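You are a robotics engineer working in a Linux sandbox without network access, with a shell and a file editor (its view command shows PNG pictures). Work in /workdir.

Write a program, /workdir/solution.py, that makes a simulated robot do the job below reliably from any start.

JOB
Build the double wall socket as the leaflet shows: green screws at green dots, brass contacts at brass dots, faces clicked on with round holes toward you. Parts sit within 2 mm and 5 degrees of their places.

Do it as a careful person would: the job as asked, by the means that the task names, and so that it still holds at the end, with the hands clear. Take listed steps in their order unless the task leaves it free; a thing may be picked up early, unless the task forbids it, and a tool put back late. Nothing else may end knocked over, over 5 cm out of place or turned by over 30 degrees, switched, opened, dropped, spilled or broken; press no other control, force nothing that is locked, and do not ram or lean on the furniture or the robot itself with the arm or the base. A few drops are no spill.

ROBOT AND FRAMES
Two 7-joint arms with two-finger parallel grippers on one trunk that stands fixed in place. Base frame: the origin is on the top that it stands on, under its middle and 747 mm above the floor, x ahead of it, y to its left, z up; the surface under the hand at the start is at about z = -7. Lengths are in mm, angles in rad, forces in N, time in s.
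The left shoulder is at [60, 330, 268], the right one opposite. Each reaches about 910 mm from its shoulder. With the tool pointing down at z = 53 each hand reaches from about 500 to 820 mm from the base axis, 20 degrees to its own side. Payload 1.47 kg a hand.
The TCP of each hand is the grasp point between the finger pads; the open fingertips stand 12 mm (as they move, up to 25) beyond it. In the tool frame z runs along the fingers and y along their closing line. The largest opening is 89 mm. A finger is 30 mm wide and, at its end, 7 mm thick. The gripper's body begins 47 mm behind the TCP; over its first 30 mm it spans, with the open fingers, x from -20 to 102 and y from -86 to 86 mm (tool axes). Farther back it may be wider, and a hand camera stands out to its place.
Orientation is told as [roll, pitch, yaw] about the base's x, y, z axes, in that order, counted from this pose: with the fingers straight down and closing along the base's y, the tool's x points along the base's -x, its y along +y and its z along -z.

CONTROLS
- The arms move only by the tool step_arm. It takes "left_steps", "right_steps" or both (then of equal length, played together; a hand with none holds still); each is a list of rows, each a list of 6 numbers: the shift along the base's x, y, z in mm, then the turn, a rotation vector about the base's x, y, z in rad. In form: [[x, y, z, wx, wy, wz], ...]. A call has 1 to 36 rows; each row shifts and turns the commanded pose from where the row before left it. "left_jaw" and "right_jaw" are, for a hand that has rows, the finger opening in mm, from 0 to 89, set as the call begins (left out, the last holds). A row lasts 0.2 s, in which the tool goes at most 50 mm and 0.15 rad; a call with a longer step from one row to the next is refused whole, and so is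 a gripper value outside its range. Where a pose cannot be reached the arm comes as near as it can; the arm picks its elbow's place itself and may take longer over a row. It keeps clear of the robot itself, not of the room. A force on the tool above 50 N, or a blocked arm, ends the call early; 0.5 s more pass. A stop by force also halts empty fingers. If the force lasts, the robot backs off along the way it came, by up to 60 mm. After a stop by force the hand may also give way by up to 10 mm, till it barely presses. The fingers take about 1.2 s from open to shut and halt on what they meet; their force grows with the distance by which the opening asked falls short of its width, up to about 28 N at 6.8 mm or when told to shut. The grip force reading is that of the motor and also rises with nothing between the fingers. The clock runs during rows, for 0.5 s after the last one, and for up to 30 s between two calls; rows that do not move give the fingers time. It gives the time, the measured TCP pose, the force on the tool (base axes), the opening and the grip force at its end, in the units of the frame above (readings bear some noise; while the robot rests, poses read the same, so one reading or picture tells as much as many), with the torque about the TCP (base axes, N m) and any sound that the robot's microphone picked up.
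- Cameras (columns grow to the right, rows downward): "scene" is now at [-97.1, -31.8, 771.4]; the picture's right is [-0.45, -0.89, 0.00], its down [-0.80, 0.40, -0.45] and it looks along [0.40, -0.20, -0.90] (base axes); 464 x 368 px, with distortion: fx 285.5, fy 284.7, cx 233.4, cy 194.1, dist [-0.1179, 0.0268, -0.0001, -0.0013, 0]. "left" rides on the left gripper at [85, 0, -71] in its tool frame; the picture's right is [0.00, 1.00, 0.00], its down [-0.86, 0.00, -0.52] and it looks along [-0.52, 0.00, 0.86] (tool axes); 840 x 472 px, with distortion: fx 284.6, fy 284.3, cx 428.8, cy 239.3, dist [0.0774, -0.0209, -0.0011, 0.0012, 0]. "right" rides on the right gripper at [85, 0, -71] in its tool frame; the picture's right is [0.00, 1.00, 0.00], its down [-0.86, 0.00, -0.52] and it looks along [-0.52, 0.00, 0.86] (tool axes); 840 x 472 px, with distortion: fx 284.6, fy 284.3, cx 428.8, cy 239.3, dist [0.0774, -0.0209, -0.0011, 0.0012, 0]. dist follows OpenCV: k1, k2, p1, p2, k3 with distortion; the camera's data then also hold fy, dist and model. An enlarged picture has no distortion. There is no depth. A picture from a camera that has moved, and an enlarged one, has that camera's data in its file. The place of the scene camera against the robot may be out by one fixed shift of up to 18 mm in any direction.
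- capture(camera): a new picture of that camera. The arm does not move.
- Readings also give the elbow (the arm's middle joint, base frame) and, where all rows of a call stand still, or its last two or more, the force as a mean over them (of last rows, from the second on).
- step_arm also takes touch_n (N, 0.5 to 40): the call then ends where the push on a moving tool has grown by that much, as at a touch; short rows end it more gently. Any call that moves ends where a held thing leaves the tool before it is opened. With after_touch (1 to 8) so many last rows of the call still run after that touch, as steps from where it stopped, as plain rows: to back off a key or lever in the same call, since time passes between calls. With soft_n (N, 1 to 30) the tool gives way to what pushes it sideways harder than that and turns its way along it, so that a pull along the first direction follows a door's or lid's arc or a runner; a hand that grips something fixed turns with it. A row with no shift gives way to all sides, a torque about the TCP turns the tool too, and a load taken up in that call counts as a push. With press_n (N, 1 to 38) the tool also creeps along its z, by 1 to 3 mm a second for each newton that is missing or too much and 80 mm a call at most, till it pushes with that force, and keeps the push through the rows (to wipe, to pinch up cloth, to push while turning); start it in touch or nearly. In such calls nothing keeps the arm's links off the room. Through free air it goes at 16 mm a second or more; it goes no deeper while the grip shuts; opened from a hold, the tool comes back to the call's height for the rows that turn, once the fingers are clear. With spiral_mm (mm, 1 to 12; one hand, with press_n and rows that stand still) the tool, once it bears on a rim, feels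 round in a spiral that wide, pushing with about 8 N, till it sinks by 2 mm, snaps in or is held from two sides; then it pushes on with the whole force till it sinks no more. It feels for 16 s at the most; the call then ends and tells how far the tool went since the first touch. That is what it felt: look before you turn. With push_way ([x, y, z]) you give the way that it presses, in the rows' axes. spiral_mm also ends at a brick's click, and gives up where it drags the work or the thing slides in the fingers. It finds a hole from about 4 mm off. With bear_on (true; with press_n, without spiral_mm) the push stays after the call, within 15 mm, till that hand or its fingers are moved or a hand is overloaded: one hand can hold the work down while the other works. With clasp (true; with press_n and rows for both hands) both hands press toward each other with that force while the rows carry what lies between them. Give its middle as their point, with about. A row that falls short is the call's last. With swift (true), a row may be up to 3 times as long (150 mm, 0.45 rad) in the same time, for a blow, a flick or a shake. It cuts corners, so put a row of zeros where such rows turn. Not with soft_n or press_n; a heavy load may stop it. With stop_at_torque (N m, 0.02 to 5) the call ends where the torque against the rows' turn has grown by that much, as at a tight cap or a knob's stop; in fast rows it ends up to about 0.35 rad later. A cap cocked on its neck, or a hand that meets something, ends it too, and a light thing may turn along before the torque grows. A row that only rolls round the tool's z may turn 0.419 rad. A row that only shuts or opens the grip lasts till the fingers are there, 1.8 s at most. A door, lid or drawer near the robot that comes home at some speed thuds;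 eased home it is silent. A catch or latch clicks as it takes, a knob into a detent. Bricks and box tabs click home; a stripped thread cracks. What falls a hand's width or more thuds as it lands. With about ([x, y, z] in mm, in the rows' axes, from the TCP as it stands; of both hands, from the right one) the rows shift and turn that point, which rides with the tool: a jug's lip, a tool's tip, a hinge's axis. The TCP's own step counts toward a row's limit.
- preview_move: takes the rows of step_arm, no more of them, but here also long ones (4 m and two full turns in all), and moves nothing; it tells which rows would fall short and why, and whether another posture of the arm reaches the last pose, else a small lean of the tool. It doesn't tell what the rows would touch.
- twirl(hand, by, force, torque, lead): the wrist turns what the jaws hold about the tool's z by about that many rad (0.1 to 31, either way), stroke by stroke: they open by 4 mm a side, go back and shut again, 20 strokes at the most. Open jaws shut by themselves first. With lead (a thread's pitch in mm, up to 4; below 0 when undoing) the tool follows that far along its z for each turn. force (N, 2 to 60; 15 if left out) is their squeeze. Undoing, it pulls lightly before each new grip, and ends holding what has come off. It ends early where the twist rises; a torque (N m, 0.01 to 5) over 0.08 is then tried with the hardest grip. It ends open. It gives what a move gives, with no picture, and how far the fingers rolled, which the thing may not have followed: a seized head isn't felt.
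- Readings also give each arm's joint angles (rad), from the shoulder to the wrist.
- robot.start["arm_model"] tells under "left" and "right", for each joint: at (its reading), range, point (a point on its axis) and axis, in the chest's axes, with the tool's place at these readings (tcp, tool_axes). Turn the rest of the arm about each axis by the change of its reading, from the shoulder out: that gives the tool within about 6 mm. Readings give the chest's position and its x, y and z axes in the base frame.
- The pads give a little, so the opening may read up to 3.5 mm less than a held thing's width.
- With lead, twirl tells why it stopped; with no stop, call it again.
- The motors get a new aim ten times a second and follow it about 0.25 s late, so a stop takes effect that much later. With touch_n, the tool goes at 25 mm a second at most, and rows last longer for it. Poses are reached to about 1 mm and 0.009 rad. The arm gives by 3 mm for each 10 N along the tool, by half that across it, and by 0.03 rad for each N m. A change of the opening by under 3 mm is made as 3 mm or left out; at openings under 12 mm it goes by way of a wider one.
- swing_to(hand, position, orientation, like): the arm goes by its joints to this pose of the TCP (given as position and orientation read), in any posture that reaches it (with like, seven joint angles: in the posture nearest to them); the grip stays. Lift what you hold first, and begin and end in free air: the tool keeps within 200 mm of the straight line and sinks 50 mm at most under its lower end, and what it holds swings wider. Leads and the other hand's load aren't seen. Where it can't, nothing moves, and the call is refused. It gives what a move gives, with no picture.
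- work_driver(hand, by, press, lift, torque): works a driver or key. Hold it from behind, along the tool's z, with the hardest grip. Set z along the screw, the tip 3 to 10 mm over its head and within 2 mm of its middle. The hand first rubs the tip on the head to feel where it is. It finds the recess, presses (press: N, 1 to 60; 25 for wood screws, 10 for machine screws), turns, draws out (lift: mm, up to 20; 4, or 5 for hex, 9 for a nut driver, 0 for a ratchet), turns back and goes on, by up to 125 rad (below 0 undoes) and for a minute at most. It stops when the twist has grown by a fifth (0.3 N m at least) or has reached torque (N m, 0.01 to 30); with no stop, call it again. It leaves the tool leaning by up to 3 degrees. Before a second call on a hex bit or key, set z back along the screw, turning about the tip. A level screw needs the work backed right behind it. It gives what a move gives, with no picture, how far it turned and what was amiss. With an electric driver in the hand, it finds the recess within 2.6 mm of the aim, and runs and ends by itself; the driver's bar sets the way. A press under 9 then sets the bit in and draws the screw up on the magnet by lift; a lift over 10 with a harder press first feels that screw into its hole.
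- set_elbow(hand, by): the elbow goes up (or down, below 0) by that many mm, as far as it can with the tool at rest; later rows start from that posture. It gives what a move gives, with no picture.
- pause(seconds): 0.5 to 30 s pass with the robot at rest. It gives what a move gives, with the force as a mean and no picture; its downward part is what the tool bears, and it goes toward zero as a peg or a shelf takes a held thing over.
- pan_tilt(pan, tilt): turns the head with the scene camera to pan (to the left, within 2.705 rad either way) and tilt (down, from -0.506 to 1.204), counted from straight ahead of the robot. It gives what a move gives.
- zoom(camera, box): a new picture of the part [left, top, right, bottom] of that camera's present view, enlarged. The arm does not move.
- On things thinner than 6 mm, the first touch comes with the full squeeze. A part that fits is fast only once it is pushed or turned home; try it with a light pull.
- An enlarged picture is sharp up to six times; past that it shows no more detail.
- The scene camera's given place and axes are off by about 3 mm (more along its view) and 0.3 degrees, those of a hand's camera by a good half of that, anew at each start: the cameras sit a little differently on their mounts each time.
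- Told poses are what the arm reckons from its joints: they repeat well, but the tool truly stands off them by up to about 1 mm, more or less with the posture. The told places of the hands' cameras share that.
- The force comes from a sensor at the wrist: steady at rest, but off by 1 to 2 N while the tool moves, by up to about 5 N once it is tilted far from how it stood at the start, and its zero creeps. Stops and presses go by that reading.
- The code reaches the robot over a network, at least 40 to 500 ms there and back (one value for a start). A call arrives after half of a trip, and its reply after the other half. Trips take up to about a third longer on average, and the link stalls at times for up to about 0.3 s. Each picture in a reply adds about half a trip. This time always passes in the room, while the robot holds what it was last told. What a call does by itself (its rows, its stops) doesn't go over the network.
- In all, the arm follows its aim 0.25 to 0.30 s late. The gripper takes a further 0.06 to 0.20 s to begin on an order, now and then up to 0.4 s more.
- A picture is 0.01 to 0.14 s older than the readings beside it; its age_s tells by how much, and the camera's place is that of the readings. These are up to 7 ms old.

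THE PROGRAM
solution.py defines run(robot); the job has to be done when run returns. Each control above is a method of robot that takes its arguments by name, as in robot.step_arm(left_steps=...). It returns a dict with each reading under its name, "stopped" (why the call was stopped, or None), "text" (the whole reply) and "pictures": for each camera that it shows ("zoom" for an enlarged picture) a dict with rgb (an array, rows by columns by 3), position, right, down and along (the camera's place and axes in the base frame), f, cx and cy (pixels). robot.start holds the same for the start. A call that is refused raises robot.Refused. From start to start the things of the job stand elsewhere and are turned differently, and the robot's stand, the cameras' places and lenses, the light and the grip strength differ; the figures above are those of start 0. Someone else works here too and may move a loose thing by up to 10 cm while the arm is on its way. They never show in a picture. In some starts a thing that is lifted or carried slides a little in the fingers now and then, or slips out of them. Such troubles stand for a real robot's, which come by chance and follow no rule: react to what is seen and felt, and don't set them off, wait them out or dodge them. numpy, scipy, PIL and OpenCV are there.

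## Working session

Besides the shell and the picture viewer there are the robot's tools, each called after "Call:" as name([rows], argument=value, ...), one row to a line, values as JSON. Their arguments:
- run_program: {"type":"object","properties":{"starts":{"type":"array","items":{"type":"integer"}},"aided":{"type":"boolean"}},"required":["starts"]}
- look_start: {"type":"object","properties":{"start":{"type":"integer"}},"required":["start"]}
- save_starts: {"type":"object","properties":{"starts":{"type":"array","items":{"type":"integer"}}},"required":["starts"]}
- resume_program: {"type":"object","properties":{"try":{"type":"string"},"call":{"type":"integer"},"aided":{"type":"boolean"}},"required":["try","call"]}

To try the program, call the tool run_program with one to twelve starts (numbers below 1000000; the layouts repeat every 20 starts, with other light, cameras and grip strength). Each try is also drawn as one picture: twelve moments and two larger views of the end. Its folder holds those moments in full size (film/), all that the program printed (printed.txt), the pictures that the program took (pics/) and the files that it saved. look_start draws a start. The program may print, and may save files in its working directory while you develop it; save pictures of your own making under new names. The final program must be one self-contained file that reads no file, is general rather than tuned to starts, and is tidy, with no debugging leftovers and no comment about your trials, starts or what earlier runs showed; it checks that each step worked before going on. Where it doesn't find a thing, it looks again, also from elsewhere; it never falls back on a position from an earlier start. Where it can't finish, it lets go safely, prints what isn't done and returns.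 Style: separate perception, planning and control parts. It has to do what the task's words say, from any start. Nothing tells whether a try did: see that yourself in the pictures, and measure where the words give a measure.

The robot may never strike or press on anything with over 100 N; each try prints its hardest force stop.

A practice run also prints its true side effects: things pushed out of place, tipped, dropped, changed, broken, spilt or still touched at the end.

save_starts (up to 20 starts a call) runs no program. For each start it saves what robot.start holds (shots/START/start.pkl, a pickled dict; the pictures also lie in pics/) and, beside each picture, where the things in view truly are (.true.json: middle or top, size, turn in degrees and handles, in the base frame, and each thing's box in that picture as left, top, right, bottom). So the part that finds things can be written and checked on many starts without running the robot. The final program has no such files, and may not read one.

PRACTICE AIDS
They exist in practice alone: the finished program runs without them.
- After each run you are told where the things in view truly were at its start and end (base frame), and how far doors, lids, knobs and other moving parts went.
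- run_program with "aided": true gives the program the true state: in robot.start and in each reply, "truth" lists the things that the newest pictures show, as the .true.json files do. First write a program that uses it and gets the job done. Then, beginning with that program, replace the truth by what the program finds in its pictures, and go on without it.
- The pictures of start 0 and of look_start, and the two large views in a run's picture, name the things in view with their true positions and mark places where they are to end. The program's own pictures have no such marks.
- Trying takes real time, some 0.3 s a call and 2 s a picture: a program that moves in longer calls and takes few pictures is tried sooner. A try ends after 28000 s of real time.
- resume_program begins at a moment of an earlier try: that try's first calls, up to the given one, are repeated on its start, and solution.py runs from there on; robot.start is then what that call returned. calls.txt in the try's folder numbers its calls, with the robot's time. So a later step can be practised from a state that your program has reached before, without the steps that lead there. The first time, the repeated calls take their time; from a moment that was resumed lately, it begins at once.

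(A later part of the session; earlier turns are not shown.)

```bash
cd /workdir/dev; cat src/40_plan*
```

```text
# ======================================================================================================================
# Planning
# ======================================================================================================================

DOWN = np.diag([-1.0, 1.0, -1.0, 1.0])  # the tool's attitude at zero roll, pitch and yaw
HIGH = 370.0  # at this TCP height the hand clears everything on the table
HEADROOM = 52.0  # over the table, what travels clears the parts and the jig
TIGHT_ELBOW, STRAIGHT_WRIST = 3.08, 0.22  # beyond these joint angles, a small move of the tool may jerk the arm round
TURNS = np.array([0, 1, -1, 2, -2, 3, -3, 4]) * PI / 4

# Spheres (centre, radius) round the fingers, the gripper's body, its camera and the flange, in the tool frame.
HAND_SPHERES = np.array([(0, 0, 0, 34), (0, 0, -72, 28), (0, 48, -56, 28), (0, -48, -56, 28), (45, 0, -78, 28),
                         (80, 0, -72, 28), (0, 0, -120, 50), (0, 0, -185, 44), (0, 0, -245, 40)], float)


def tool_pose(place, yaw, lean=(0, 0)):
    """The tool pointing down, turned by yaw, then leant by a level rotation vector."""
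    return pose(place, (*lean, 0)) @ flat_pose((0, 0, 0), yaw) @ DOWN


def yaw_and_lean(tool):
    lean = unit(np.cross(UP, -tool[:3, 2])) * tilt_of(tool @ DOWN)
    return yaw_of(pose(turn=-lean) @ tool @ DOWN), lean[:2]


def backed_off(tool, rise):
    """The tool drawn back along its fingers until it is that much higher."""
    return tool @ pose((0, 0, rise / tool[2, 2]))


def line(start, goal, step, turn_step):
    """Evenly spaced poses after start up to goal."""
    shift, turn = origin(goal) - origin(start), turn_between(start, goal)
    count = max(1, int(np.ceil(max(np.linalg.norm(shift) / step, np.linalg.norm(turn) / turn_step))))
    attitude = shifted(start, -origin(start))
    return [pose(origin(start) + shift * share, turn * share) @ attitude for share in np.arange(1, count + 1) / count]


class Chain:
    """The kinematics of one arm."""

    def __init__(self, start, hand):
        model = start["arm_model"][hand]
        chest = frame_of(start["chest position"], start["chest axes"])
        self.home = np.array(model["at"])
        self.low, self.high = np.array(model["range"]).T
        self.points = apply(chest, model["point"])
        self.axes = unit(model["axis"]) @ chest[:3, :3].T
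        self.tool = chest @ frame_of(model["tcp"], model["tool_axes"])
        self.cross = np.cross(np.eye(3), self.axes[:, None])
        self.base = self.points[0, :2]
        self.sense = -np.sign(self.axes[0, 2])  # the two arms count their upright joints in opposite ways
        # What the arm keeps off, as (place, heights, radius): the mast, its foot, both bases and the parked upper arm.
        side, other = np.sign(self.base[1]), self.base * [1, -1]
        self.columns = [((0, 0), (0, 800), 18), ((0, 0), (0, 45), 52), (self.base, (0, 280), 80), (other, (0, 280), 78),
                        (other + (40 + 17 * side, 75 * side), (253, 560), 58)]

    def forward(self, angles):
        """The tool pose, and a point on each joint's axis with its direction."""
        change = (angles - self.home)[:, None, None]
        turns = np.eye(3) + np.sin(change) * self.cross + (1 - np.cos(change)) * self.cross @ self.cross
        frame, points, axes = np.eye(4), np.empty((7, 3)), np.empty((7, 3))
        turn, shift = frame[:3, :3], frame[:3, 3]
        for joint in range(7):
            points[joint], axes[joint] = turn @ self.points[joint] + shift, turn @ self.axes[joint]
            turn[:] = turn @ turns[joint]
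            shift[:] = points[joint] - turn @ self.points[joint]
        return frame @ self.tool, points, axes

    def solve(self, angles, goal):
        """The posture that reaches goal with the least joint motion, or None if that leaves a joint's range."""
        for _ in range(25):
            tool, points, axes = self.forward(angles)
            miss = np.r_[(origin(goal) - origin(tool)) / 300, turn_between(tool, goal)]
            if np.abs(miss).max() < 2e-3:
                return angles if self.slack(angles) > 0 else None
            jacobian = np.vstack([np.cross(axes, origin(tool) - points).T / 300, axes.T])
            step = jacobian.T @ np.linalg.solve(jacobian @ jacobian.T + 1e-3 * np.eye(6), miss)
            angles = angles + step / max(1, np.abs(step).max() / 0.4)
        return None

    def slack(self, angles):
        return min((angles - self.low).min(), (self.high - angles).min())

    def bearing(self, tool):
        """Distance and direction of the tool from the arm's base."""
        offset = origin(tool)[:2] - self.base
        return np.linalg.norm(offset), np.arctan2(offset[1], offset[0])

    def natural(self, goal):
        """The posture with the elbow up that reaches goal, or None."""
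        direction = self.bearing(goal @ pose((0, 0, -200)))[1]
        wrist = wrap(yaw_and_lean(goal)[0] - direction - PI)
        return self.solve(np.array([-self.sense * direction, 0, 0, 2.2, 0, 1, self.sense * wrist]), goal)


def column_distance(points, place, heights):
    """Distances of points from an upright line segment."""
    return np.hypot(np.linalg.norm(points[:, :2] - place, axis=1), points[:, 2] - np.clip(points[:, 2], *heights))


def clearances(bench, chain, angles):
    """The arm's room to the rest of the robot, to the leaflets, to table and jig (but for the fingers), and in its joints."""
    tool, joints, _ = chain.forward(angles)
    centres = np.vstack([apply(tool, HAND_SPHERES[:, :3]), np.linspace(joints[5], joints[3], 5)])
    radii = np.r_[HAND_SPHERES[:, 3], [48] * 5]
    robot = [column_distance(centres, place, heights) - radius for place, heights, radius in chain.columns]
    below = [centres[:, 2] - bench.table - 20,
             *[JIG_SPACE.distance(apply(inverse(jig.pose), centres)) for jig in bench.all_of(JIG)]]
    play = min(TIGHT_ELBOW - angles[3], angles[5] - STRAIGHT_WRIST, chain.slack(angles) - 0.04)
    return np.array([(robot - radii).min(), (bench.tall_distance(centres) - radii).min() - 8, (below - radii)[:, 1:].min(),
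                     180 * play])


def load_clearances(bench, chain, points):
    """The room that the fingers and what they hold have to the robot's feet, to the leaflets and over the work."""
    feet = min(column_distance(points, place, (0, 300)).min() for place in (chain.base, chain.base * [1, -1], (0, 0)))
    return np.array([feet - 60, bench.tall_distance(points).min() - 8, points[:, 2].min() - bench.table - HEADROOM + 5])


class Router:
    """Finds clear paths for an arm with its load, which is given as points in the tool frame.

    The robot picks the least joint motion for each step, so a path that is taken backwards retraces its postures.
    """

    def __init__(self, bench, chain, load):
        self.bench, self.chain, self.load = bench, chain, load

    def room(self, angles):
        points = apply(self.chain.forward(angles)[0], self.load)
        return np.r_[clearances(self.bench, self.chain, angles), load_clearances(self.bench, self.chain, points)]

    def trace(self, angles, path):
        """The posture at the end of a path, or None if the path is more cramped anywhere than where it begins."""
        least = np.minimum(self.room(angles) - 2, 0)
        for tool in path:
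            angles = self.chain.solve(angles, tool)
            if angles is None or (self.room(angles) < least).any():
                return None
        return angles

    def direct(self, angles, start, goal):
        """Clear paths between two poses over the work, lowest first, each with the posture it ends in."""
        for level in (None, 190.0, HIGH):
            ends = [tool if level is None else at_height(tool, max(level, tool[2, 3])) for tool in (start, goal)]
            for crossing in crossings(self.chain, angles, *ends):
                crossing = [raised(tool, max(0, self.bench.table + HEADROOM - 3 - apply(tool, self.load)[:, 2].min()))
                            for tool in [ends[0], *crossing]]
                path = [*line(start, crossing[0], 60, 0.3), *crossing[1:], *line(crossing[-1], goal, 60, 0.3)]
                last = self.trace(angles, path)
                if last is not None:
                    yield path, last

    def winding(self, angles, start, goal, random):
        """Like direct, but after the first the paths begin with a few random steps, which lead out of a cramped place."""
        tree, fresh = [([start], angles)], True
        for _ in range(150):
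            path, posture = tree[-1]
            for rest, last in itertools.islice(self.direct(posture, path[-1], goal), int(fresh)):
                yield path + rest, last
            path, posture = tree[random.integers(len(tree))]
            aside = pose(origin(path[-1]) + random.normal((0, 0, 15), 35), random.normal(0, 0.2, 3))
            leg = line(path[-1], aside @ shifted(path[-1], -origin(path[-1])), 20, 0.12)
            posture = self.trace(posture, leg)
            fresh = posture is not None
            if fresh:
                tree.append((path + leg, posture))

    def approaches(self, goal, random):
        """Paths that lead from an open place in front of the arm to goal and end with the elbow up.

        Each comes with the posture in which it has to begin.
        """
        angles, base = self.chain.natural(goal), self.chain.base
        for share in (0.4, 1.0, 0.4) if angles is not None and (self.room(angles) > -OPTIMISM).all() else ():
            halt = tool_pose((base[0] + 290, share * base[1], 200), 0)
            yaw = self.chain.bearing(halt)[1] + PI + 0.8 * self.chain.sense * angles[6]
            for path, posture in itertools.islice(self.winding(angles, goal, tool_pose(origin(halt), yaw), random), 1):
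                yield path[::-1], posture


def crossings(chain, angles, start, goal):
    """Ways from start to goal, straight and curved round the arm's base; the wrist turns the way that it has room."""
    (yaw, lean), (last_yaw, last_lean) = yaw_and_lean(start), yaw_and_lean(goal)
    (radius, direction), (last_radius, last_direction) = chain.bearing(start), chain.bearing(goal)
    wrist = chain.sense * angles[6] - (last_direction - direction)
    spin = wrap(wrist + last_yaw - yaw) - wrist
    count = 2 + int(max(gap(start, goal)[0] / 45, abs(spin) / 0.3, np.linalg.norm(last_lean - lean) / 0.15))
    shares = np.arange(1, count + 1) / count
    straight = origin(start) + np.outer(shares, origin(goal) - origin(start))
    directions = direction + shares * (last_direction - direction)
    for bulge in (None, 0, 90, -90):
        places = straight.copy()
        if bulge is not None:
            radii = radius + shares * (last_radius - radius) + bulge * np.sin(PI * shares)
            places[:, :2] = chain.base + radii[:, None] * np.c_[np.cos(directions), np.sin(directions)]
        yield [tool_pose(place, yaw + share * spin, lean + share * (last_lean - lean))
               for place, share in zip(places, shares)]
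```

```bash
cd /workdir/dev; cat src/50_grasp*
```

```text
PITCHES = np.radians([0, 15, -15, 25, -25, 35, -35, 45, -45, 55, -55, 64, -64])  # of the fingers about their closing line
SLIDES = (0, 5.5, -5.5, 11, -11, 18, -18)  # of the fingers along a site


@dataclass
class Grasp:
    tool: np.ndarray
    width: float  # of the part between the pads
    opening: float  # with which the fingers come down
    cost: float


@lru_cache(maxsize=64)
def finger_points(opening):
    fingers = finger_shape(opening)
    return np.vstack([fingers.corners, fingers.sample(fingers.creases())[0][::4]])


def finger_clearance(tool, opening, bodies):
    fingers, points = finger_shape(opening), apply(tool, finger_points(opening))
    return min((min(shape.distance(apply(inverse(place), points)).min(),
                    fingers.distance(apply(inverse(tool) @ place, shape.corners)).min()) for shape, place in bodies),
               default=np.inf)


def hold_on(thing, site, tool):
    """How well the pads hold a site: by the area that they cover of it, and by how near that is to its centre."""
    shares = np.linspace(-0.95, 0.95, 20)
    points = np.insert(np.array(list(itertools.product(shares, shares))), site.axis, 0, axis=1) * site.half
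    local = apply(inverse(tool) @ thing.pose, points + site.centre)
    covered = (np.abs(local[:, 0]) < 14) & (local[:, 2] < tip_reach(2 * site.half[site.axis]) - 1)
    if not covered.any():
        return 0.0
    area = covered.mean() * 4 * np.prod(np.delete(site.half, site.axis))
    return area / (area + 30) / (1 + np.linalg.norm(points[covered].mean(0)) / 20)


def site_poses(thing, site, heights):
    """Tool poses with a site between the pads, each with its pitch from the steepest way down."""
    centre, bottom = apply(thing.pose, site.centre), thing.corners[:, 2].min()
    tips = finger_shape(2 * site.half[site.axis], False).corners
    for side, pitch in itertools.product((1, -1), PITCHES):
        closing = side * thing.pose[:3, site.axis]
        along = unit(np.cross(UP, closing))
        tool = frame_of(centre, [along, closing, np.cross(along, closing)]) @ pose(turn=(0, pitch, 0))
        tool = tool @ pose((np.clip(14 * pitch, -10, 10), 0, -20))
        for slide, height in itertools.product(SLIDES, heights):
            yield shifted(tool, slide * along + UP * (bottom + height - apply(tool, tips)[:, 2].min())), pitch


def fitting_poses(thing):
    """The tool poses square on a part, from which it can be built in."""
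    handling = thing.kind.handling
    site = handling.sites[0]
    height = handling.tip_height + tip_reach(2 * site.half[1] + 6)
    return [(thing.pose @ tool_pose((slide, site.centre[1], height), yaw), 0.0) for slide in handling.slides for yaw in (0, PI)]


def is_steep(tool):
    """Whether the fingers point down far enough, and close levelly enough, to work on the table."""
    return tool[2, 2] < -0.4 and tool[2, 0] > -0.55 and abs(tool[2, 1]) < 0.7


def grasps(bench, thing, site, poses):
    """Those of the tool poses at which the fingers have room and find a hold."""
    width, room = 2 * site.half[site.axis], bench.room()
    bodies = [thing.body, *bench.round(thing, thing.kind.shape.radius + 40)]
    for tool, pitch in poses:
        hold = hold_on(thing, site, tool)
        if hold < 0.1 or not is_steep(tool):
            continue
        openings = [width + spare for spare in (thing.kind.handling.spare, 7, 4.5)]
        clearance, opening = max((min(finger_clearance(tool, opening, bodies), 1.5), opening) for opening in openings)
        if clearance > -0.3 and finger_clearance(tool, width + 3, [thing.body]) > -0.3:
            tips = [(x, side * (opening / 2 + y), 25) for x in range(-15, 16, 5) for y in (2, 7) for side in (1, -1)]
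            crowded = np.mean(room(apply(tool, tips)) < 0)
            lever = level_gap(apply(tool, (0, 0, 20)), thing.middle)
            yield Grasp(tool, width, opening, abs(pitch) - 2 * hold - 0.3 * clearance + crowded + lever / 100)


def miss_cost(bench, hand, tool):
    """How much a grasp has in common with those that have failed: the hand, the place and the attitude."""
    return sum((hand == other) + np.less(gap(tool, miss), (5, 0.1)) @ [1.5, 0.5] for other, miss in bench.misses)


def reach_cost(bench, chain, tool):
    """How cramped it is for the arm to work at this pose and to stand back from it; infinite where it can't."""
    least = np.inf
    for place in [tool, raised(tool, HEADROOM), backed_off(tool, HEADROOM)][:2 if tool[2, 2] < -0.99 else 3]:
        angles = chain.natural(place)
        least = -1 if angles is None else min(least, arm_clearance(bench, chain, angles),
                                              200 * (TIGHT_ELBOW - angles[3]), 150 * (angles[5] - STRAIGHT_WRIST))
        if least < 0:
            return np.inf
    return 1.5 * ramp(least, 30, 0)


def reaches(bench, chain, tool):
    return np.isfinite(reach_cost(bench, chain, tool))


def seat_pose(bench, step):
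    """Where a step's part has to go: its seat in the jig, shifted and turned as the parts that guide it are."""
    offsets = [(0, 0, 0)] if JIG in step.guides else []
    for thing in bench.built_in():
        if thing.kind in step.guides and abs(thing.step.seat[1] - step.seat[1]) < 30:
            offset = inverse(bench.jig.pose @ pose(thing.step.seat)) @ thing.pose
            offsets.append((*offset[:2, 3], yaw_of(offset)))
    x, y, yaw = np.mean(offsets, axis=0)
    return bench.jig.pose @ flat_pose(np.add(step.seat, (x, y, 0)), yaw)


def lies_in(thing, seat):
    """Whether a part lies about as it has to in its seat."""
    turns = (0,) if thing.kind.mark else (0, PI)
    return any(np.less(gap(thing.pose, seat @ flat_pose((0, 0, 0), turn)), (4, 0.1)).all() for turn in turns)


@dataclass
class Move:
    hand: str
    thing: Thing
    grasp: Grasp
    targets: list  # the poses in which the thing may be left, the best first
    cost: float


def fitting_moves(bench, chains, thing, seat):
    """The ways to carry a part straight to its seat; chains names the hands, the one at work first."""
    for grasp in grasps(bench, thing, thing.kind.handling.sites[0], fitting_poses(thing)):
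        for rank, (hand, chain) in enumerate(chains.items()):
            cost = sum(reach_cost(bench, chain, tool) for tool in (grasp.tool, seat @ inverse(thing.pose) @ grasp.tool))
            if np.isfinite(cost):
                yield Move(hand, thing, grasp, [seat], cost + grasp.cost + 0.6 * rank)


def free_spots(bench, chains, thing):
    """Places on the bare table with room for this thing and the hand, well apart and the handiest first."""
    points = bench.grid[::5, ::5].reshape(-1, 3) + UP * bench.table
    radius = thing.kind.shape.radius
    room = np.min([bench.room()(points),
                   *[other.plan_gaps(points) - 18 for other in bench.things if other is not thing]], axis=0)
    elbow_room = np.min([level_gap(points, (0, 0)), *[level_gap(points, chain.base) for chain in chains.values()],
                         *[shape.distance(apply(inverse(place), points)) + 60 for shape, place in bench.tall_bodies()]], axis=0)
    cost = (0.5 * level_gap(points, thing.middle) + 0.5 * level_gap(points, bench.jig.middle)
            - 4 * np.minimum(room, radius + 25) - 5 * np.minimum(elbow_room, 230))
    cost[room < max(radius, 45)] = np.inf
    spots = []
    while np.isfinite(cost.min()) and len(spots) < 6:
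        spots.append(points[cost.argmin()])
        cost[level_gap(points, spots[-1]) < 70] = np.inf
    return spots


def resting_places(bench, shape, rest, spots):
    """Poses in which a shape lies on a given side at these spots."""
    return [flat_pose(place, yaw_of(bench.jig.pose) + turn) @ resting_poses(shape)[rest] for place in spots for turn in TURNS]


def within_reach(bench, chain, grip, targets):
    """The first few of a thing's resting places, all on the same side, in which the arm can leave it with this grip."""
    for tool in [target @ inverse(grip) for target in targets[:1]]:
        if apply(tool, block(14, 10, [24]))[:, 2].min() < bench.table - 1 or not is_steep(tool):
            return []
    return list(itertools.islice((target for target in targets if reaches(bench, chain, target @ inverse(grip))), 10))


def is_handy(bench, chains, thing, seat):
    """Whether a part that lies so can be built in or, if it lies on its side, be taken by a hand that leans to right it."""
    if nearest_rest(*thing.body) == UPRIGHT:
        return any(move.cost < 1.5 for move in fitting_moves(bench, chains, thing, seat))
    top = thing.pose[:3, 2]
    lean = unit(np.cross(UP, top))[:2] * PITCHES.max()
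    tool = tool_pose(thing.middle, np.arctan2(top[1], top[0]), lean) @ pose((10, 0, -32))
    return any(all(reaches(bench, chain, shifted(tool, error)) for error in block(15, 15, [0])) for chain in chains.values())


def staging_moves(bench, chains, thing, seat):
    """The ways to lay a part handily on a free spot: upright if that can be, or else as near to that as can be."""
    shape, sites = thing.kind.shape, thing.kind.handling.sites
    heights = (0.8, 5, 10) if thing.corners[:, 2].max() > bench.table + 8 else (0.8,)
    choices = [*grasps(bench, thing, sites[0], fitting_poses(thing))]
    for site in sites:
        if abs(thing.pose[2, site.axis]) < 0.7:
            choices += grasps(bench, thing, site, site_poses(thing, site, heights))
    moves = [Move(hand, thing, grasp, [], grasp.cost + 0.1 * rank + miss_cost(bench, hand, grasp.tool))
             for grasp in choices for rank, hand in enumerate(chains)]
    for move in moves:
        move.cost += reach_cost(bench, chains[move.hand], move.grasp.tool)
    moves = sorted((move for move in moves if np.isfinite(move.cost)), key=lambda move: move.cost)
    spots = free_spots(bench, chains, thing)
    for rest in np.argsort([-lying[2, 2] for lying in resting_poses(shape)]):
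        targets = [target for target in resting_places(bench, shape, rest, spots)
                   if is_handy(bench, chains, Thing(thing.kind, target), seat)]
        for move in moves:
            move.targets = within_reach(bench, chains[move.hand], inverse(move.grasp.tool) @ thing.pose, targets)
            if move.targets:
                yield move
```

```bash
cd /workdir/dev; cat src/60_control*
```

```text
# ======================================================================================================================
# Control
# ======================================================================================================================

class Setback(Exception):
    """A step went wrong in a way that another try may mend."""


class Arm:
    """Moves one arm, works its gripper and takes pictures with its camera."""

    def __init__(self, robot, bench, hand):
        self.robot, self.bench, self.hand = robot, bench, hand
        self.side = 1 if hand == "left" else -1
        self.chain = Chain(robot.start, hand)
        self.read(robot.start)
        self.aim = self.tool  # the commanded pose, on which the next rows build
        self.unloaded = self.force  # the force as last read in free air
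        self.lens = robot.capture(camera=hand)["pictures"][hand]
        self.mount = inverse(self.tool) @ camera_pose(self.lens)
        self.correction = np.eye(4)  # from the told to the true camera
        self.parked = self.calibrated = False

    def read(self, reply):
        def reading(name):
            return np.array(reply[f"{self.hand}_{name}"], float)

        self.tool = pose(reading("position"), Rotation.from_euler("xyz", reading("orientation")).as_rotvec()) @ DOWN
        self.angles, self.force, self.opening = reading("joint angles"), reading("ft_force"), float(reading("opening"))
        self.bench.snapped |= "snap" in str(reply.get("heard"))

    def rows(self, path):
        """The steps along a path, in whole tenths of a millimetre and thousandths of a radian, so that none is lost."""
        rows, reached = [], self.aim
        for goal in path:
            shift, turn = (origin(goal) - origin(reached)).round(1), turn_between(reached, goal).round(3)
            rows.append([*map(float, shift), *map(float, turn)])
            reached = pose(origin(reached) + shift, turn) @ shifted(reached, -origin(reached))
        return {f"{self.hand}_steps": rows}, reached

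    def can_follow(self, path):
        """Asks the robot whether it reaches these poses without meeting itself."""
        path = path[::-1][::1 + len(path) // 36][::-1]
        try:
            return "short" not in self.robot.preview_move(**self.rows(path)[0])["text"]
        except self.robot.Refused:
            return False

    def step(self, path, **options):
        """Plays poses as rows and tells why they ended early, if they did."""
        for first in range(0, len(path), 36):
            (rows, reached), start = self.rows(path[first:first + 36]), self.aim
            reply = self.robot.step_arm(**rows, **options)
            self.read(reply)
            self.aim = reached
            if reply["stopped"]:
                way = unit(origin(self.aim) - origin(start))
                on_line = shifted(self.aim, way * (way @ (origin(self.tool) - origin(self.aim))))
                self.aim = on_line if "row's line" in reply["stopped"] and near(on_line, self.tool) else self.tool
                return reply["stopped"]
        return None

    def follow(self, path, step=35.0, turn_step=0.14):
        """Moves through free air."""
        poses = [tool for start, goal in zip([self.aim, *path], path) for tool in line(start, goal, step, turn_step)]
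        for _ in range(3):
            stopped = self.step([*poses, path[-1]])
            if stopped:
                raise Setback(stopped)
            if near(self.tool, self.aim):
                self.unloaded = self.force
                return
            self.aim = self.tool
            poses = line(self.aim, path[-1], step, turn_step)
        raise Setback(f"the {self.hand} arm falls short of a pose")

    def feel(self, *legs, force=4.0):
        """Moves along legs (goal, length of a row) until it touches something or can get no farther."""
        starts = [self.aim, *[goal for goal, _ in legs]]
        stopped = self.step([tool for start, (goal, step) in zip(starts, legs) for tool in line(start, goal, step, 0.03)],
                            touch_n=force)
        if stopped and "as was asked" not in stopped:
            raise Setback(stopped)
        if not stopped and not near(self.tool, self.aim):
            self.aim = self.tool

    def settle(self, goal):
        """Creeps to goal, and learns from where the tool ends how far the reckoned aim has drifted."""
        self.follow([goal], 1.0, 0.01)
        self.aim = shifted(self.aim, 0.5 * (origin(self.tool) - origin(self.aim)))

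    def press(self, most, lowest=-np.inf):
        """From a touch, goes down step by step, giving way sideways, up to a force, a height or a snap."""
        for _ in range(20):
            push = self.force - self.unloaded
            if self.bench.snapped or push[2] > most - 4 or self.tool[2, 3] < lowest:
                return
            self.step([shifted(self.aim, [*np.clip(0.22 * push[:2], -1, 1), -1.3])])

    def wait(self):
        self.step([self.aim] * 5)

    def set_jaw(self, opening):
        self.step([self.aim], **{f"{self.hand}_jaw": float(np.clip(opening, 0, 89))})

    def open_wide(self):
        if self.opening < 85:
            self.set_jaw(89)

    def swing(self, goal, like):
        orientation = Rotation.from_matrix((goal @ DOWN)[:3, :3]).as_euler("xyz")
        reply = self.robot.swing_to(hand=self.hand, position=origin(goal).tolist(), orientation=orientation.tolist(),
                                    like=like.tolist())
        self.read(reply)
        self.aim = self.tool
        if reply["stopped"]:
            raise Setback(reply["stopped"])

    def straighten(self):
        """Brings the elbow back up where long moves have let it wander."""
        like = self.chain.natural(self.aim)
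        if like is not None and 0.25 < np.abs(like - self.angles).max() < 2:
            postures = np.linspace(self.angles, like, 7)
            if all(arm_clearance(self.bench, self.chain, angles) > 0 and self.chain.forward(angles)[0][2, 3]
                   > min(self.tool[2, 3] - 4, self.bench.table + 100) for angles in postures):
                with suppress(self.robot.Refused):
                    self.swing(self.aim, like)

    def travel(self, goal, load=None, then=()):
        """Goes over the work to goal if that, and the poses to follow then, can be reached; tells whether it went."""
        tips = finger_shape(self.opening, False).corners
        step, load = (46.0, tips) if load is None else (25.0, np.vstack([tips, load]))
        for path in routes(self.bench, self.chain, self.angles, self.aim, goal, load):
            if self.can_follow([*path, *then]):
                self.parked = False
                self.follow(path, step)
                return True
        return False

    def park(self):
        """Goes up and out to its own side, where it is out of the other arm's way."""
        goal = tool_pose((self.chain.base[0] + 60, self.chain.base[1] + self.side * 380, HIGH), -self.side * PI / 2)
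        if not self.parked and not self.travel(goal):
            raise Setback(f"the {self.hand} arm finds no way to its side")
        self.parked = True

    def view(self, box=None):
        """An undistorted picture of the whole field of view, or of a box in it."""
        box = box or [0, 0, *self.lens["rgb"].shape[1::-1]]
        picture = self.robot.zoom(camera=self.hand, box=box)["pictures"]["zoom"]
        return View(picture, camera_pose(picture) @ self.correction, [(finger_shape(self.opening), self.tool)])

    def close_up(self, points, margin=0.0):
        """An enlarged picture that holds these points with a margin round them."""
        points = (points[:, None] + block(margin, margin, [0])).reshape(-1, 3)
        return self.view(zoom_box(self.lens, apply(inverse(self.tool @ self.mount), points)))

    def calibrate(self):
        """Finds from the fingers' outlines how the camera truly sits on the gripper."""
        errors = []
        for opening in (30, 50, 70, 89):
            self.set_jaw(opening)
            self.step([self.aim])
            fingers = finger_shape(self.opening, False)
            view = self.close_up(apply(self.tool, fingers.corners))
            view.screens = []
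            fit = fit_pose(view, fingers, Guess(self.tool, (2.5, 2.5, 2.5, 0.003, 0.003, 0.003)))
            if fit.support > 0.3:
                errors.append(twist_of(inverse(view.camera) @ self.tool @ FINGER_SKIN @ inverse(fit.pose) @ view.camera))
        if errors:
            self.correction = pose(*np.median(errors, axis=0).reshape(2, 3))
            self.mount = self.mount @ self.correction
            self.calibrated = True


class Team:
    """The two arms. One works while the other waits at its own side."""

    def __init__(self, robot, bench):
        self.arm, self.idle = [Arm(robot, bench, hand) for hand in ("left", "right")]

    @property
    def chains(self):
        return {arm.hand: arm.chain for arm in (self.arm, self.idle)}

    def rise(self):
        """Lifts both hands over everything; the one that is nearer to the middle is to work first."""
        self.arm, self.idle = sorted((self.arm, self.idle), key=lambda arm: arm.side * arm.tool[1, 3])
        for arm in (self.arm, self.idle):
            with suppress(Setback):
                arm.follow([at_height(arm.aim, max(HIGH, arm.aim[2, 3]))])

    def use(self, hand):
        if hand != self.arm.hand:
            self.arm, self.idle = self.idle, self.arm
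        self.idle.park()
        return self.arm


def near(first, second):
    """Whether two tool poses agree as well as the arm can hold a pose."""
    distance, angle = gap(first, second)
    return distance < 2.2 and angle < 0.022
```

```bash
cd /workdir/dev; cat src/70_job*
```

```text
# ======================================================================================================================
# The job
# ======================================================================================================================

# From where the left hand looks over the table: x, y and yaw. The right hand's are their mirror images.
STATIONS = [(340, 60, 0), (270, 90, PI), (380, 400, PI), (440, 330, PI / 2)]

# How far a guessed pose may be out, along and about x, y and z.
ANYHOW = (5, 5, 3, 0.14, 0.14, 0.1)
FALLEN = (2.5, 2.5, 2.5, 0.2, 0.2, 0.1)
ROUGH = (4, 4, 1, 0.03, 0.03, 0.1)
CLOSE = (2.5, 2.5, 1.5, 0.03, 0.03, 0.04)
SURVEYED = (2.5, 2.5, 1.5, 0.002, 0.002, 0.03)
MEASURED = (1, 1, 0.3, 0.002, 0.002, 0.007)
IN_SEAT = (0.6, 0.6, 0.08, 0.002, 0.002, 0.01)
OFF_SEAT = (2, 2, 3, 0.06, 0.1, 0.04)
IN_GRIP = (1.0, 0.4, 0.15, 0.002, 0.002, 0.005)
SLID = (4, 0.4, 3, 0.004, 0.2, 0.005)


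class Scout:
    """Finds and measures things with the hands' cameras and keeps the bench up to date."""
    SURE = 1.2  # a find with this merit ends a search

    def __init__(self, team, bench):
        self.team, self.bench = team, bench
        self.rejected = []  # the guessed things of the present search that came to nothing
        self.finds = []  # the places at which lost parts have been found so far

    def survey(self):
        """Looks over the table from all stations."""
        self.rejected = []
        for hand in list(self.team.chains):
            for x, y, yaw in STATIONS:
                arm = self.team.use(hand)
                arm.open_wide()
                if arm.travel(tool_pose((x, arm.side * y, HIGH - 20), arm.side * yaw)):
                    arm.straighten()
                    if not arm.calibrated:
                        arm.calibrate()
                    self.look_round()

    def circle(self, point):
        """Takes the camera to three sides of a point, in turn, and looks round from each."""
        self.rejected = []
        arm = self.team.arm
        arm.open_wide()
        above = np.r_[point[:2], self.bench.table + 170]
        for yaw in yaw_and_lean(arm.aim)[0] + np.array([0, 2.1, -2.1]):
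            goals = (tool_pose(above, yaw + turn) @ pose((back, 0, 0)) for back in (0, 90) for turn in TURNS[:3])
            if any(reaches(self.bench, arm.chain, goal) and arm.travel(goal) for goal in goals):
                self.look_round()
                yield

    def search_near(self, point):
        """Looks round a point until nothing is missing."""
        for _ in self.circle(point) if self.bench.missing() else ():
            if not self.bench.missing():
                return

    def recover(self, kind, point):
        """Searches round a point for a part that has been moved or has fallen anyhow."""
        finds = []
        for _ in self.circle(point):
            if kind not in self.bench.missing():
                return
            finds = sorted([*finds, *self.comb(kind, point)], key=lambda find: -find[0])
            if finds and finds[0][0] > self.SURE:
                break
        for _, thing in finds[:1]:
            self.bench.things.append(thing)
            self.finds.append(thing.middle)

    def comb(self, kind, point):
        """The things of a kind that seem to lie round a point, each after its merit. What was found before has less."""
        rolls = np.radians([-20, 0, 20] if kind is PLATE else range(0, 360, 30))
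        point, groups = np.r_[point[:2], self.bench.table], []
        for centre in [point, *ring(point, 125)[::3]]:
            if all(score < self.SURE / 2 for score, _ in groups):
                view = self.team.arm.close_up(centre[None], 75)
                bodies = [thing.body for thing in self.bench.things if thing.plan_gap(centre) < 120]
                found = clusters(view, kind.shape, Trawl(view, kind, centre, bodies).catch(rolls))
                groups += [group for group in found[:8] if self.may_lie(view, Thing(kind, group[1][0]))]
        for score, places in sorted(groups, key=lambda group: -group[0])[:5]:
            thing = Thing(kind, places[0])
            support = self.identify(thing, [Guess(place, FALLEN, 8) for place in places], known=True, screened=False)
            if support and not self.is_known(thing):
                yield score + support - 0.15 * sum(level_gap(find, thing.middle) < 15 for find in self.finds), thing

    def look_round(self):
        """Adds the missing things that are in view and lie upright."""
        view = self.team.arm.view()
        self.bench.note_surroundings(view)
        for kind in KIT:
            for guesses in self.sightings(view, kind) if kind in self.bench.missing() else ():
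                thing = Thing(kind, guesses[0].pose)
                if kind in self.bench.missing() and self.may_lie(view, thing):
                    found = self.identify(thing, guesses, known=False) and not self.is_known(thing)
                    (self.bench.things if found else self.rejected).append(thing)

    def sightings(self, view, kind):
        """For each place that is worth a closer look, the guesses at how a thing of this kind lies there."""
        if kind in CONTACTS:
            return [[Guess(tray.pose @ pose((0, y, 0)), CLOSE, 2)] for tray in self.bench.all_of(TRAY) for y in TRAY_SLOTS]
        if kind is PLATE:
            return [[Guess(place, ANYHOW, 16)] for place in spot(view, kind, self.bench.table + 14)]
        return [[Guess(turned(kind.shape, place, UP * yaw), ROUGH, 7 if kind is JIG else 3)
                 for yaw in ((0, PI) if kind.mark else (0,))] for place in spot(view, kind, self.bench.table)
                if all(other.plan_gap(origin(place)) > 0 for other in self.bench.things)]

    def may_lie(self, view, thing):
        """Whether a guessed thing is in plain view and on the table, and is neither known nor rejected twice."""
        middle = thing.middle
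        return (view.sees(thing.corners).mean() > 0.9 and not self.is_known(thing)
                and sum(other.kind is thing.kind and level_gap(other.middle, middle) < 20 for other in self.rejected) < 2
                and all(level_gap(middle, chain.base) > 85 for chain in self.team.chains.values())
                and all(shape.distance(apply(inverse(place), [middle]))[0] > 0 for shape, place in self.bench.tall_bodies())
                and self.bench.room()(middle[None])[0] > -thing.kind.shape.radius - 70)

    def is_known(self, thing):
        return any(other.kind.shape is thing.kind.shape and level_gap(other.middle, thing.middle) < 8
                   and np.abs(np.diag(inverse(other.pose) @ thing.pose)).min() > 0.8 for other in self.bench.things)

    def identify(self, thing, guesses, known, screened=True):
        """Measures a thing in an enlarged picture; gives the support that its lines have there, or 0 if it isn't there."""
        view = self.team.arm.close_up(thing.corners, 3 * guesses[0].spread[0])
        floor = self.bench.floor_under(thing)
        fit = recognise(view, thing.kind, guesses, floor, self.bench.round(thing) if screened else [], known)
        if fit is None:
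            return 0.0
        self.bench.put(thing, fit.pose)
        if thing.kind in CONTACTS and abs(thing.corners[:, 2].min() - floor) > 0.5:
            self.bench.ground(thing, origin(view.camera))
        return fit.support

    def confirm(self, thing):
        """Measures a loose thing anew; one that is no longer there is forgotten."""
        tray = self.bench.tray_under(thing)
        if tray:
            self.identify(tray, [Guess(tray.pose, ROUGH, 2)], known=True)
        if not self.identify(thing, [Guess(thing.pose, CLOSE, 2), Guess(thing.pose, ANYHOW, 5)], known=True):
            self.bench.lose(thing)
            raise Setback(f"a {thing.kind.name} is no longer where it was")

    def measure_grip(self, view, thing, grip):
        """The pose in the tool frame of a held thing, which may have slid between the pads."""
        tool = self.team.arm.tool
        fit = fit_either(view, thing.kind.shape, *[Guess(tool @ grip, spread, axes=tool) for spread in (IN_GRIP, SLID)])
        if fit.support < 0.38 * thing.kind.clarity:
            raise Setback(f"the {thing.kind.name} isn't seen in the fingers")
        return inverse(tool) @ fit.pose

    def measure_work(self, view):
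        """Measures the jig, which is bolted down level, and the parts that are built in as far as they show."""
        jig = self.bench.jig
        for spread in [MEASURED] if self.bench.built_in() else [SURVEYED, MEASURED]:
            guess = Guess(flat_pose(origin(jig.pose), yaw_of(jig.pose)), spread)
            fit = fit_pose(view, JIG.shape, guess, self.bench.round(jig), 120)
            if fit.support > 0.3:
                self.bench.put(jig, fit.pose)
        for thing in self.bench.built_in():
            fit = fit_pose(view, thing.kind.shape, Guess(thing.pose, IN_SEAT), self.bench.round(thing), 45)
            if fit.support > 0.45 and fit.count > 60:
                thing.pose = fit.pose

    def misfit(self, thing, step):
        """Measures a part that has been let go at its seat; tells what is wrong with how it sits, if anything is."""
        view = self.team.arm.close_up(self.bench.jig.corners, 4)
        thing.pose = seat_pose(self.bench, step)
        self.measure_work(view)
        seat = seat_pose(self.bench, step)
        fit = fit_either(view, thing.kind.shape, Guess(seat, IN_SEAT), Guess(raised(seat, 3), OFF_SEAT), self.bench.round(thing))
        if fit.support < 0.38 * thing.kind.clarity:
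            self.bench.lose(thing)
            raise Setback(f"the {thing.kind.name} isn't seen in its seat")
        thing.pose = fit.pose
        offset = twist_of(inverse(self.bench.jig.pose @ pose(step.seat)) @ fit.pose)
        aside, high, angle = np.linalg.norm(offset[:2]), offset[2], np.degrees(np.linalg.norm(offset[3:]))
        if aside > 1.9 or high > 1.2 or angle > 3:
            return f"the {thing.kind.name} sits {aside:.1f} mm aside, {high:.1f} mm high and {angle:.1f} degrees askew"
        return None


class Handler:
    """Takes, carries and places parts with the hand that is at work."""
    # Where a part catches, it is aimed this far aside, in turn.
    ASIDE = [(0, 0), (0, 0), (-0.8, 0), (0.8, 0), (0, 0.7), (0, -0.7), (-1.7, 0), (1.7, 0)]

    def __init__(self, team, bench, scout):
        self.team, self.bench, self.scout = team, bench, scout
        self.held = self.grip = None  # a thing and its pose in the tool frame

    def take(self, move):
        arm, thing, grasp = self.team.use(move.hand), move.thing, move.grasp
        planned = thing.pose
        self.bench.misses.append((move.hand, grasp.tool))
        arm.set_jaw(grasp.opening)
        if not arm.travel(backed_off(grasp.tool, HEADROOM), then=[grasp.tool, raised(grasp.tool, HEADROOM)]):
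            raise Setback(f"the {arm.hand} hand finds no way to a {thing.kind.name}")
        arm.straighten()
        self.scout.confirm(thing)
        if np.any(np.greater(gap(planned, thing.pose), (9, 0.15))):
            raise Setback(f"a {thing.kind.name} lies otherwise than planned for")
        pinch = apply(grasp.tool, (0, 0, 20))
        tool = flat_pose(apply(thing.pose @ inverse(planned), pinch), turn_between(planned, thing.pose)[2])
        tool = tool @ shifted(grasp.tool, -pinch)
        arm.settle(backed_off(tool, HEADROOM - 4))
        arm.feel((backed_off(tool, 7), 5), (tool, 1), force=3)
        if arm.tool[2, 3] > tool[2, 3] + 3.2:
            raise Setback(f"the fingers don't get down round a {thing.kind.name}")
        arm.set_jaw(0)
        if abs(arm.opening - grasp.width) > 2.5:
            arm.set_jaw(grasp.opening)
            self.bench.lose(thing)
            raise Setback(f"the fingers have missed a {thing.kind.name}")
        self.held, self.grip = thing, shifted(inverse(grasp.tool) @ planned, origin(inverse(arm.tool) @ tool) * [1, 0, 1])
        self.bench.misses.clear()
        self.bench.last_seen.pop(thing.kind, None)
        arm.follow([raised(tool, rise) for rise in (6, 18, HEADROOM)])

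    def look_at_held(self, *others):
        """Measures how the held thing sits, in a picture that holds these other things too."""
        arm = self.team.arm
        self.held.pose = arm.tool @ self.grip
        view = arm.close_up(np.vstack([thing.corners for thing in (self.held, *others)]), 4)
        self.grip = self.scout.measure_grip(view, self.held, self.grip)
        self.held.pose = arm.tool @ self.grip
        return view

    def carry_over(self, targets):
        """Brings the held thing over the first of these poses to which there is a way, and returns that."""
        arm, corners = self.team.arm, self.held.kind.shape.corners
        for target in targets:
            tool = target @ inverse(self.grip)
            rise = self.bench.table + HEADROOM - apply(target, corners)[:, 2].min()
            if arm.travel(raised(tool, rise), apply(self.grip, corners), [tool]):
                arm.straighten()
                return target
        raise Setback(f"there is no way for a {self.held.kind.name} to its place")

    def lay_down(self, targets):
        arm = self.team.arm
        target = self.carry_over(targets)
        with suppress(Setback):
            self.look_at_held()
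        tool = target @ inverse(self.grip)
        arm.feel((raised(tool, 40), 5), (raised(tool, 7), 3), (raised(tool, -7), 0.7), force=3)
        if arm.tool[2, 3] > tool[2, 3] + 7:
            arm.follow([raised(tool, HEADROOM)])
            self.bench.empty[:, level_gap(self.bench.grid, origin(target)) < self.held.kind.shape.radius] = False
            raise Setback("a spot that seemed free is taken")
        self.let_go()

    def insert(self, step):
        """Lowers the held part into its seat. Where it catches, it is eased on, or else lifted and aimed anew."""
        arm, handling = self.team.arm, step.kind.handling
        self.carry_over([seat_pose(self.bench, step)])
        hover = arm.aim[2, 3]
        for aside in self.ASIDE:
            self.scout.measure_work(self.look_at_held(self.bench.jig))
            tool = seat_pose(self.bench, step) @ pose((*aside, 0)) @ inverse(self.grip)
            arm.settle(at_height(tool, hover - 4))
            arm.feel((at_height(tool, hover - 7), 1.5), (raised(tool, handling.release), 1), force=3)
            arm.press(8, tool[2, 3] + handling.guided)
            if arm.tool[2, 3] < tool[2, 3] + handling.guided:
                self.let_go()
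                return
            arm.follow([at_height(arm.aim, hover)], 8)
        raise Setback(f"the {step.kind.name} doesn't go into its seat")

    def let_go(self):
        arm = self.team.arm
        self.held.pose, self.held = arm.tool @ self.grip, None
        arm.set_jaw(arm.opening + 5)
        self.withdraw()

    def withdraw(self):
        arm = self.team.arm
        rise = self.bench.table + HEADROOM + 55 - arm.aim[2, 3]
        if rise > 0:
            arm.follow([backed_off(arm.aim, share * rise) for share in (0.05, 0.15, 0.4, 1)])

    def stand_over(self, seat):
        """Takes the empty hand over a seat; tells whether it got there."""
        above = np.r_[origin(seat)[:2], self.bench.table + HEADROOM + 55]
        return any(self.team.arm.travel(tool_pose(above, yaw_of(seat) + turn)) for turn in (0, PI))

    def press_on(self, thing, force):
        """Presses on the middle of a part with the fingertips."""
        arm = self.team.arm
        arm.set_jaw(14 if thing.kind in (FACE, BACK) else 0)
        top = apply(thing.pose, (0, 0, thing.kind.shape.corners[:, 2].max()))
        tool = shifted(arm.aim, top + UP * tip_reach(arm.opening) - origin(arm.aim))
        arm.follow([raised(tool, 8)])
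        arm.feel((raised(tool, -22), 1))
        arm.press(force)
        arm.follow([raised(tool, 0), raised(tool, 4)], 6)
        self.withdraw()

    def free_hand(self):
        """After a setback: lifts the hand clear of the work and lays down what it still holds."""
        arm, thing = self.team.arm, self.held
        arm.wait()
        if thing:
            thing.pose = arm.tool @ self.grip
            if arm.opening < 2:
                self.bench.lose(thing)
                self.held = None
        with suppress(Setback):
            self.withdraw()
        if self.held:
            spots = free_spots(self.bench, self.team.chains, thing)
            targets = resting_places(self.bench, thing.kind.shape, nearest_rest(*thing.body), spots)
            self.lay_down(within_reach(self.bench, arm.chain, self.grip, targets))

    def leave(self):
        """Lets go of what is still held, on whatever is under it if need be, and takes the hand away."""
        arm = self.team.arm
        for _ in range(3):
            with suppress(Setback):
                self.free_hand()
                break
        if self.held:
            with suppress(Setback):
                arm.feel((at_height(arm.aim, self.bench.table + 20), 3))
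            self.let_go()
        arm.park()


class Builder:
    """Takes the leaflet's steps one by one and tries each again until it has worked."""
    TRIES = 20

    def __init__(self, robot):
        self.bench = Bench()
        self.team = Team(robot, self.bench)
        self.scout = Scout(self.team, self.bench)
        self.handler = Handler(self.team, self.bench, self.scout)

    def build(self):
        self.team.rise()
        self.scout.survey()
        while self.bench.to_do():
            self.install(self.bench.to_do()[0])

    def install(self, step):
        upset = self.bench.snapped = False
        for _ in range(self.TRIES):
            try:
                if upset:
                    self.handler.free_hand()
                upset = False
                if self.attempt(step):
                    return
            except Setback as setback:
                print(f"Setback: {setback}.")
                upset = True
        raise Setback(f"a {step.kind.name} could not be built in")

    def attempt(self, step):
        """Builds a part in, or lays it where that can be done next; tells whether it is in."""
        for kind in (JIG, *self.bench.last_seen, step.kind):
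            self.find(kind)
        seat, things = seat_pose(self.bench, step), self.bench.loose(step.kind)
        things = [thing for thing in things if self.bench.jig.plan_gap(thing.corners) < 0] or things
        for thing in things:
            if lies_in(thing, seat) and self.handler.stand_over(seat) and self.secure(thing, step):
                return True
        moves = [move for thing in things for move in fitting_moves(self.bench, self.team.chains, thing, seat)]
        for move in moves:
            move.cost += miss_cost(self.bench, move.hand, move.grasp.tool)
        move = min(moves, key=lambda move: move.cost, default=None)
        if move is None or move.cost > 5:
            self.stage(things, seat)
            return False
        self.handler.take(move)
        self.handler.insert(step)
        return self.secure(move.thing, step)

    def find(self, kind):
        """Looks until all parts of a kind are known: where one was lost, under the wall plate, then everywhere."""
        if kind in self.bench.missing() and kind in self.bench.last_seen:
            self.scout.recover(kind, self.bench.last_seen[kind])
        if kind not in (JIG, PLATE):
            self.clear_plate()
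        if kind in self.bench.missing():
            self.bench.forget_loose()
            self.scout.survey()
        for tray in self.bench.all_of(TRAY) if kind in CONTACTS and kind in self.bench.missing() else ():
            self.scout.search_near(tray.middle)
        if kind in self.bench.missing():
            raise Setback(f"a {kind.name} isn't found")

    def clear_plate(self):
        """Lays the wall plate aside if it is over or next to another part, or may hide one."""
        for plate in self.bench.loose(PLATE):
            crowds = any(plate.plan_gap(thing.corners) < 15 for thing in self.bench.things if thing is not plate)
            if crowds or (self.bench.missing() and plate.corners[:, 2].max() > self.bench.table + 10):
                source = plate.middle
                self.stage([plate], self.bench.jig.pose @ pose(STEPS[-1].seat))
                self.scout.search_near(source)

    def stage(self, things, seat):
        """Lays one of these parts on a free spot."""
        move = next((move for thing in things for move in staging_moves(self.bench, self.team.chains, thing, seat)), None)
        if move is None:
            self.bench.lose(things[0])
            raise Setback(f"there is no way to take a {things[0].kind.name}")
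        self.handler.take(move)
        self.handler.lay_down(move.targets)

    def secure(self, thing, step):
        """Clicks a face on and pushes a part that hangs home lightly; tells whether the part then sits in its seat."""
        if thing.kind in (FACE, PLATE):
            self.handler.press_on(thing, 46 if thing.kind is FACE else 20)
        misfit = self.scout.misfit(thing, step)
        if thing.kind is FACE:
            misfit = None if self.bench.snapped else "the face hasn't clicked"
        elif misfit and lies_in(thing, seat_pose(self.bench, step)):
            self.handler.press_on(thing, 10)
            misfit = self.scout.misfit(thing, step)
        if misfit:
            print(f"Setback: {misfit}.")
        else:
            thing.step = step
            self.bench.last_seen.pop(thing.kind, None)
        return not misfit


def run(robot):
    builder = Builder(robot)
    try:
        builder.build()
        print("The double wall socket is built.")
    except (Setback, robot.Refused) as trouble:
        print(f"Stopped: {trouble}. Not built in: {', '.join(step.kind.name for step in builder.bench.to_do())}.")
    with suppress(Setback, robot.Refused):
        builder.handler.leave()
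```

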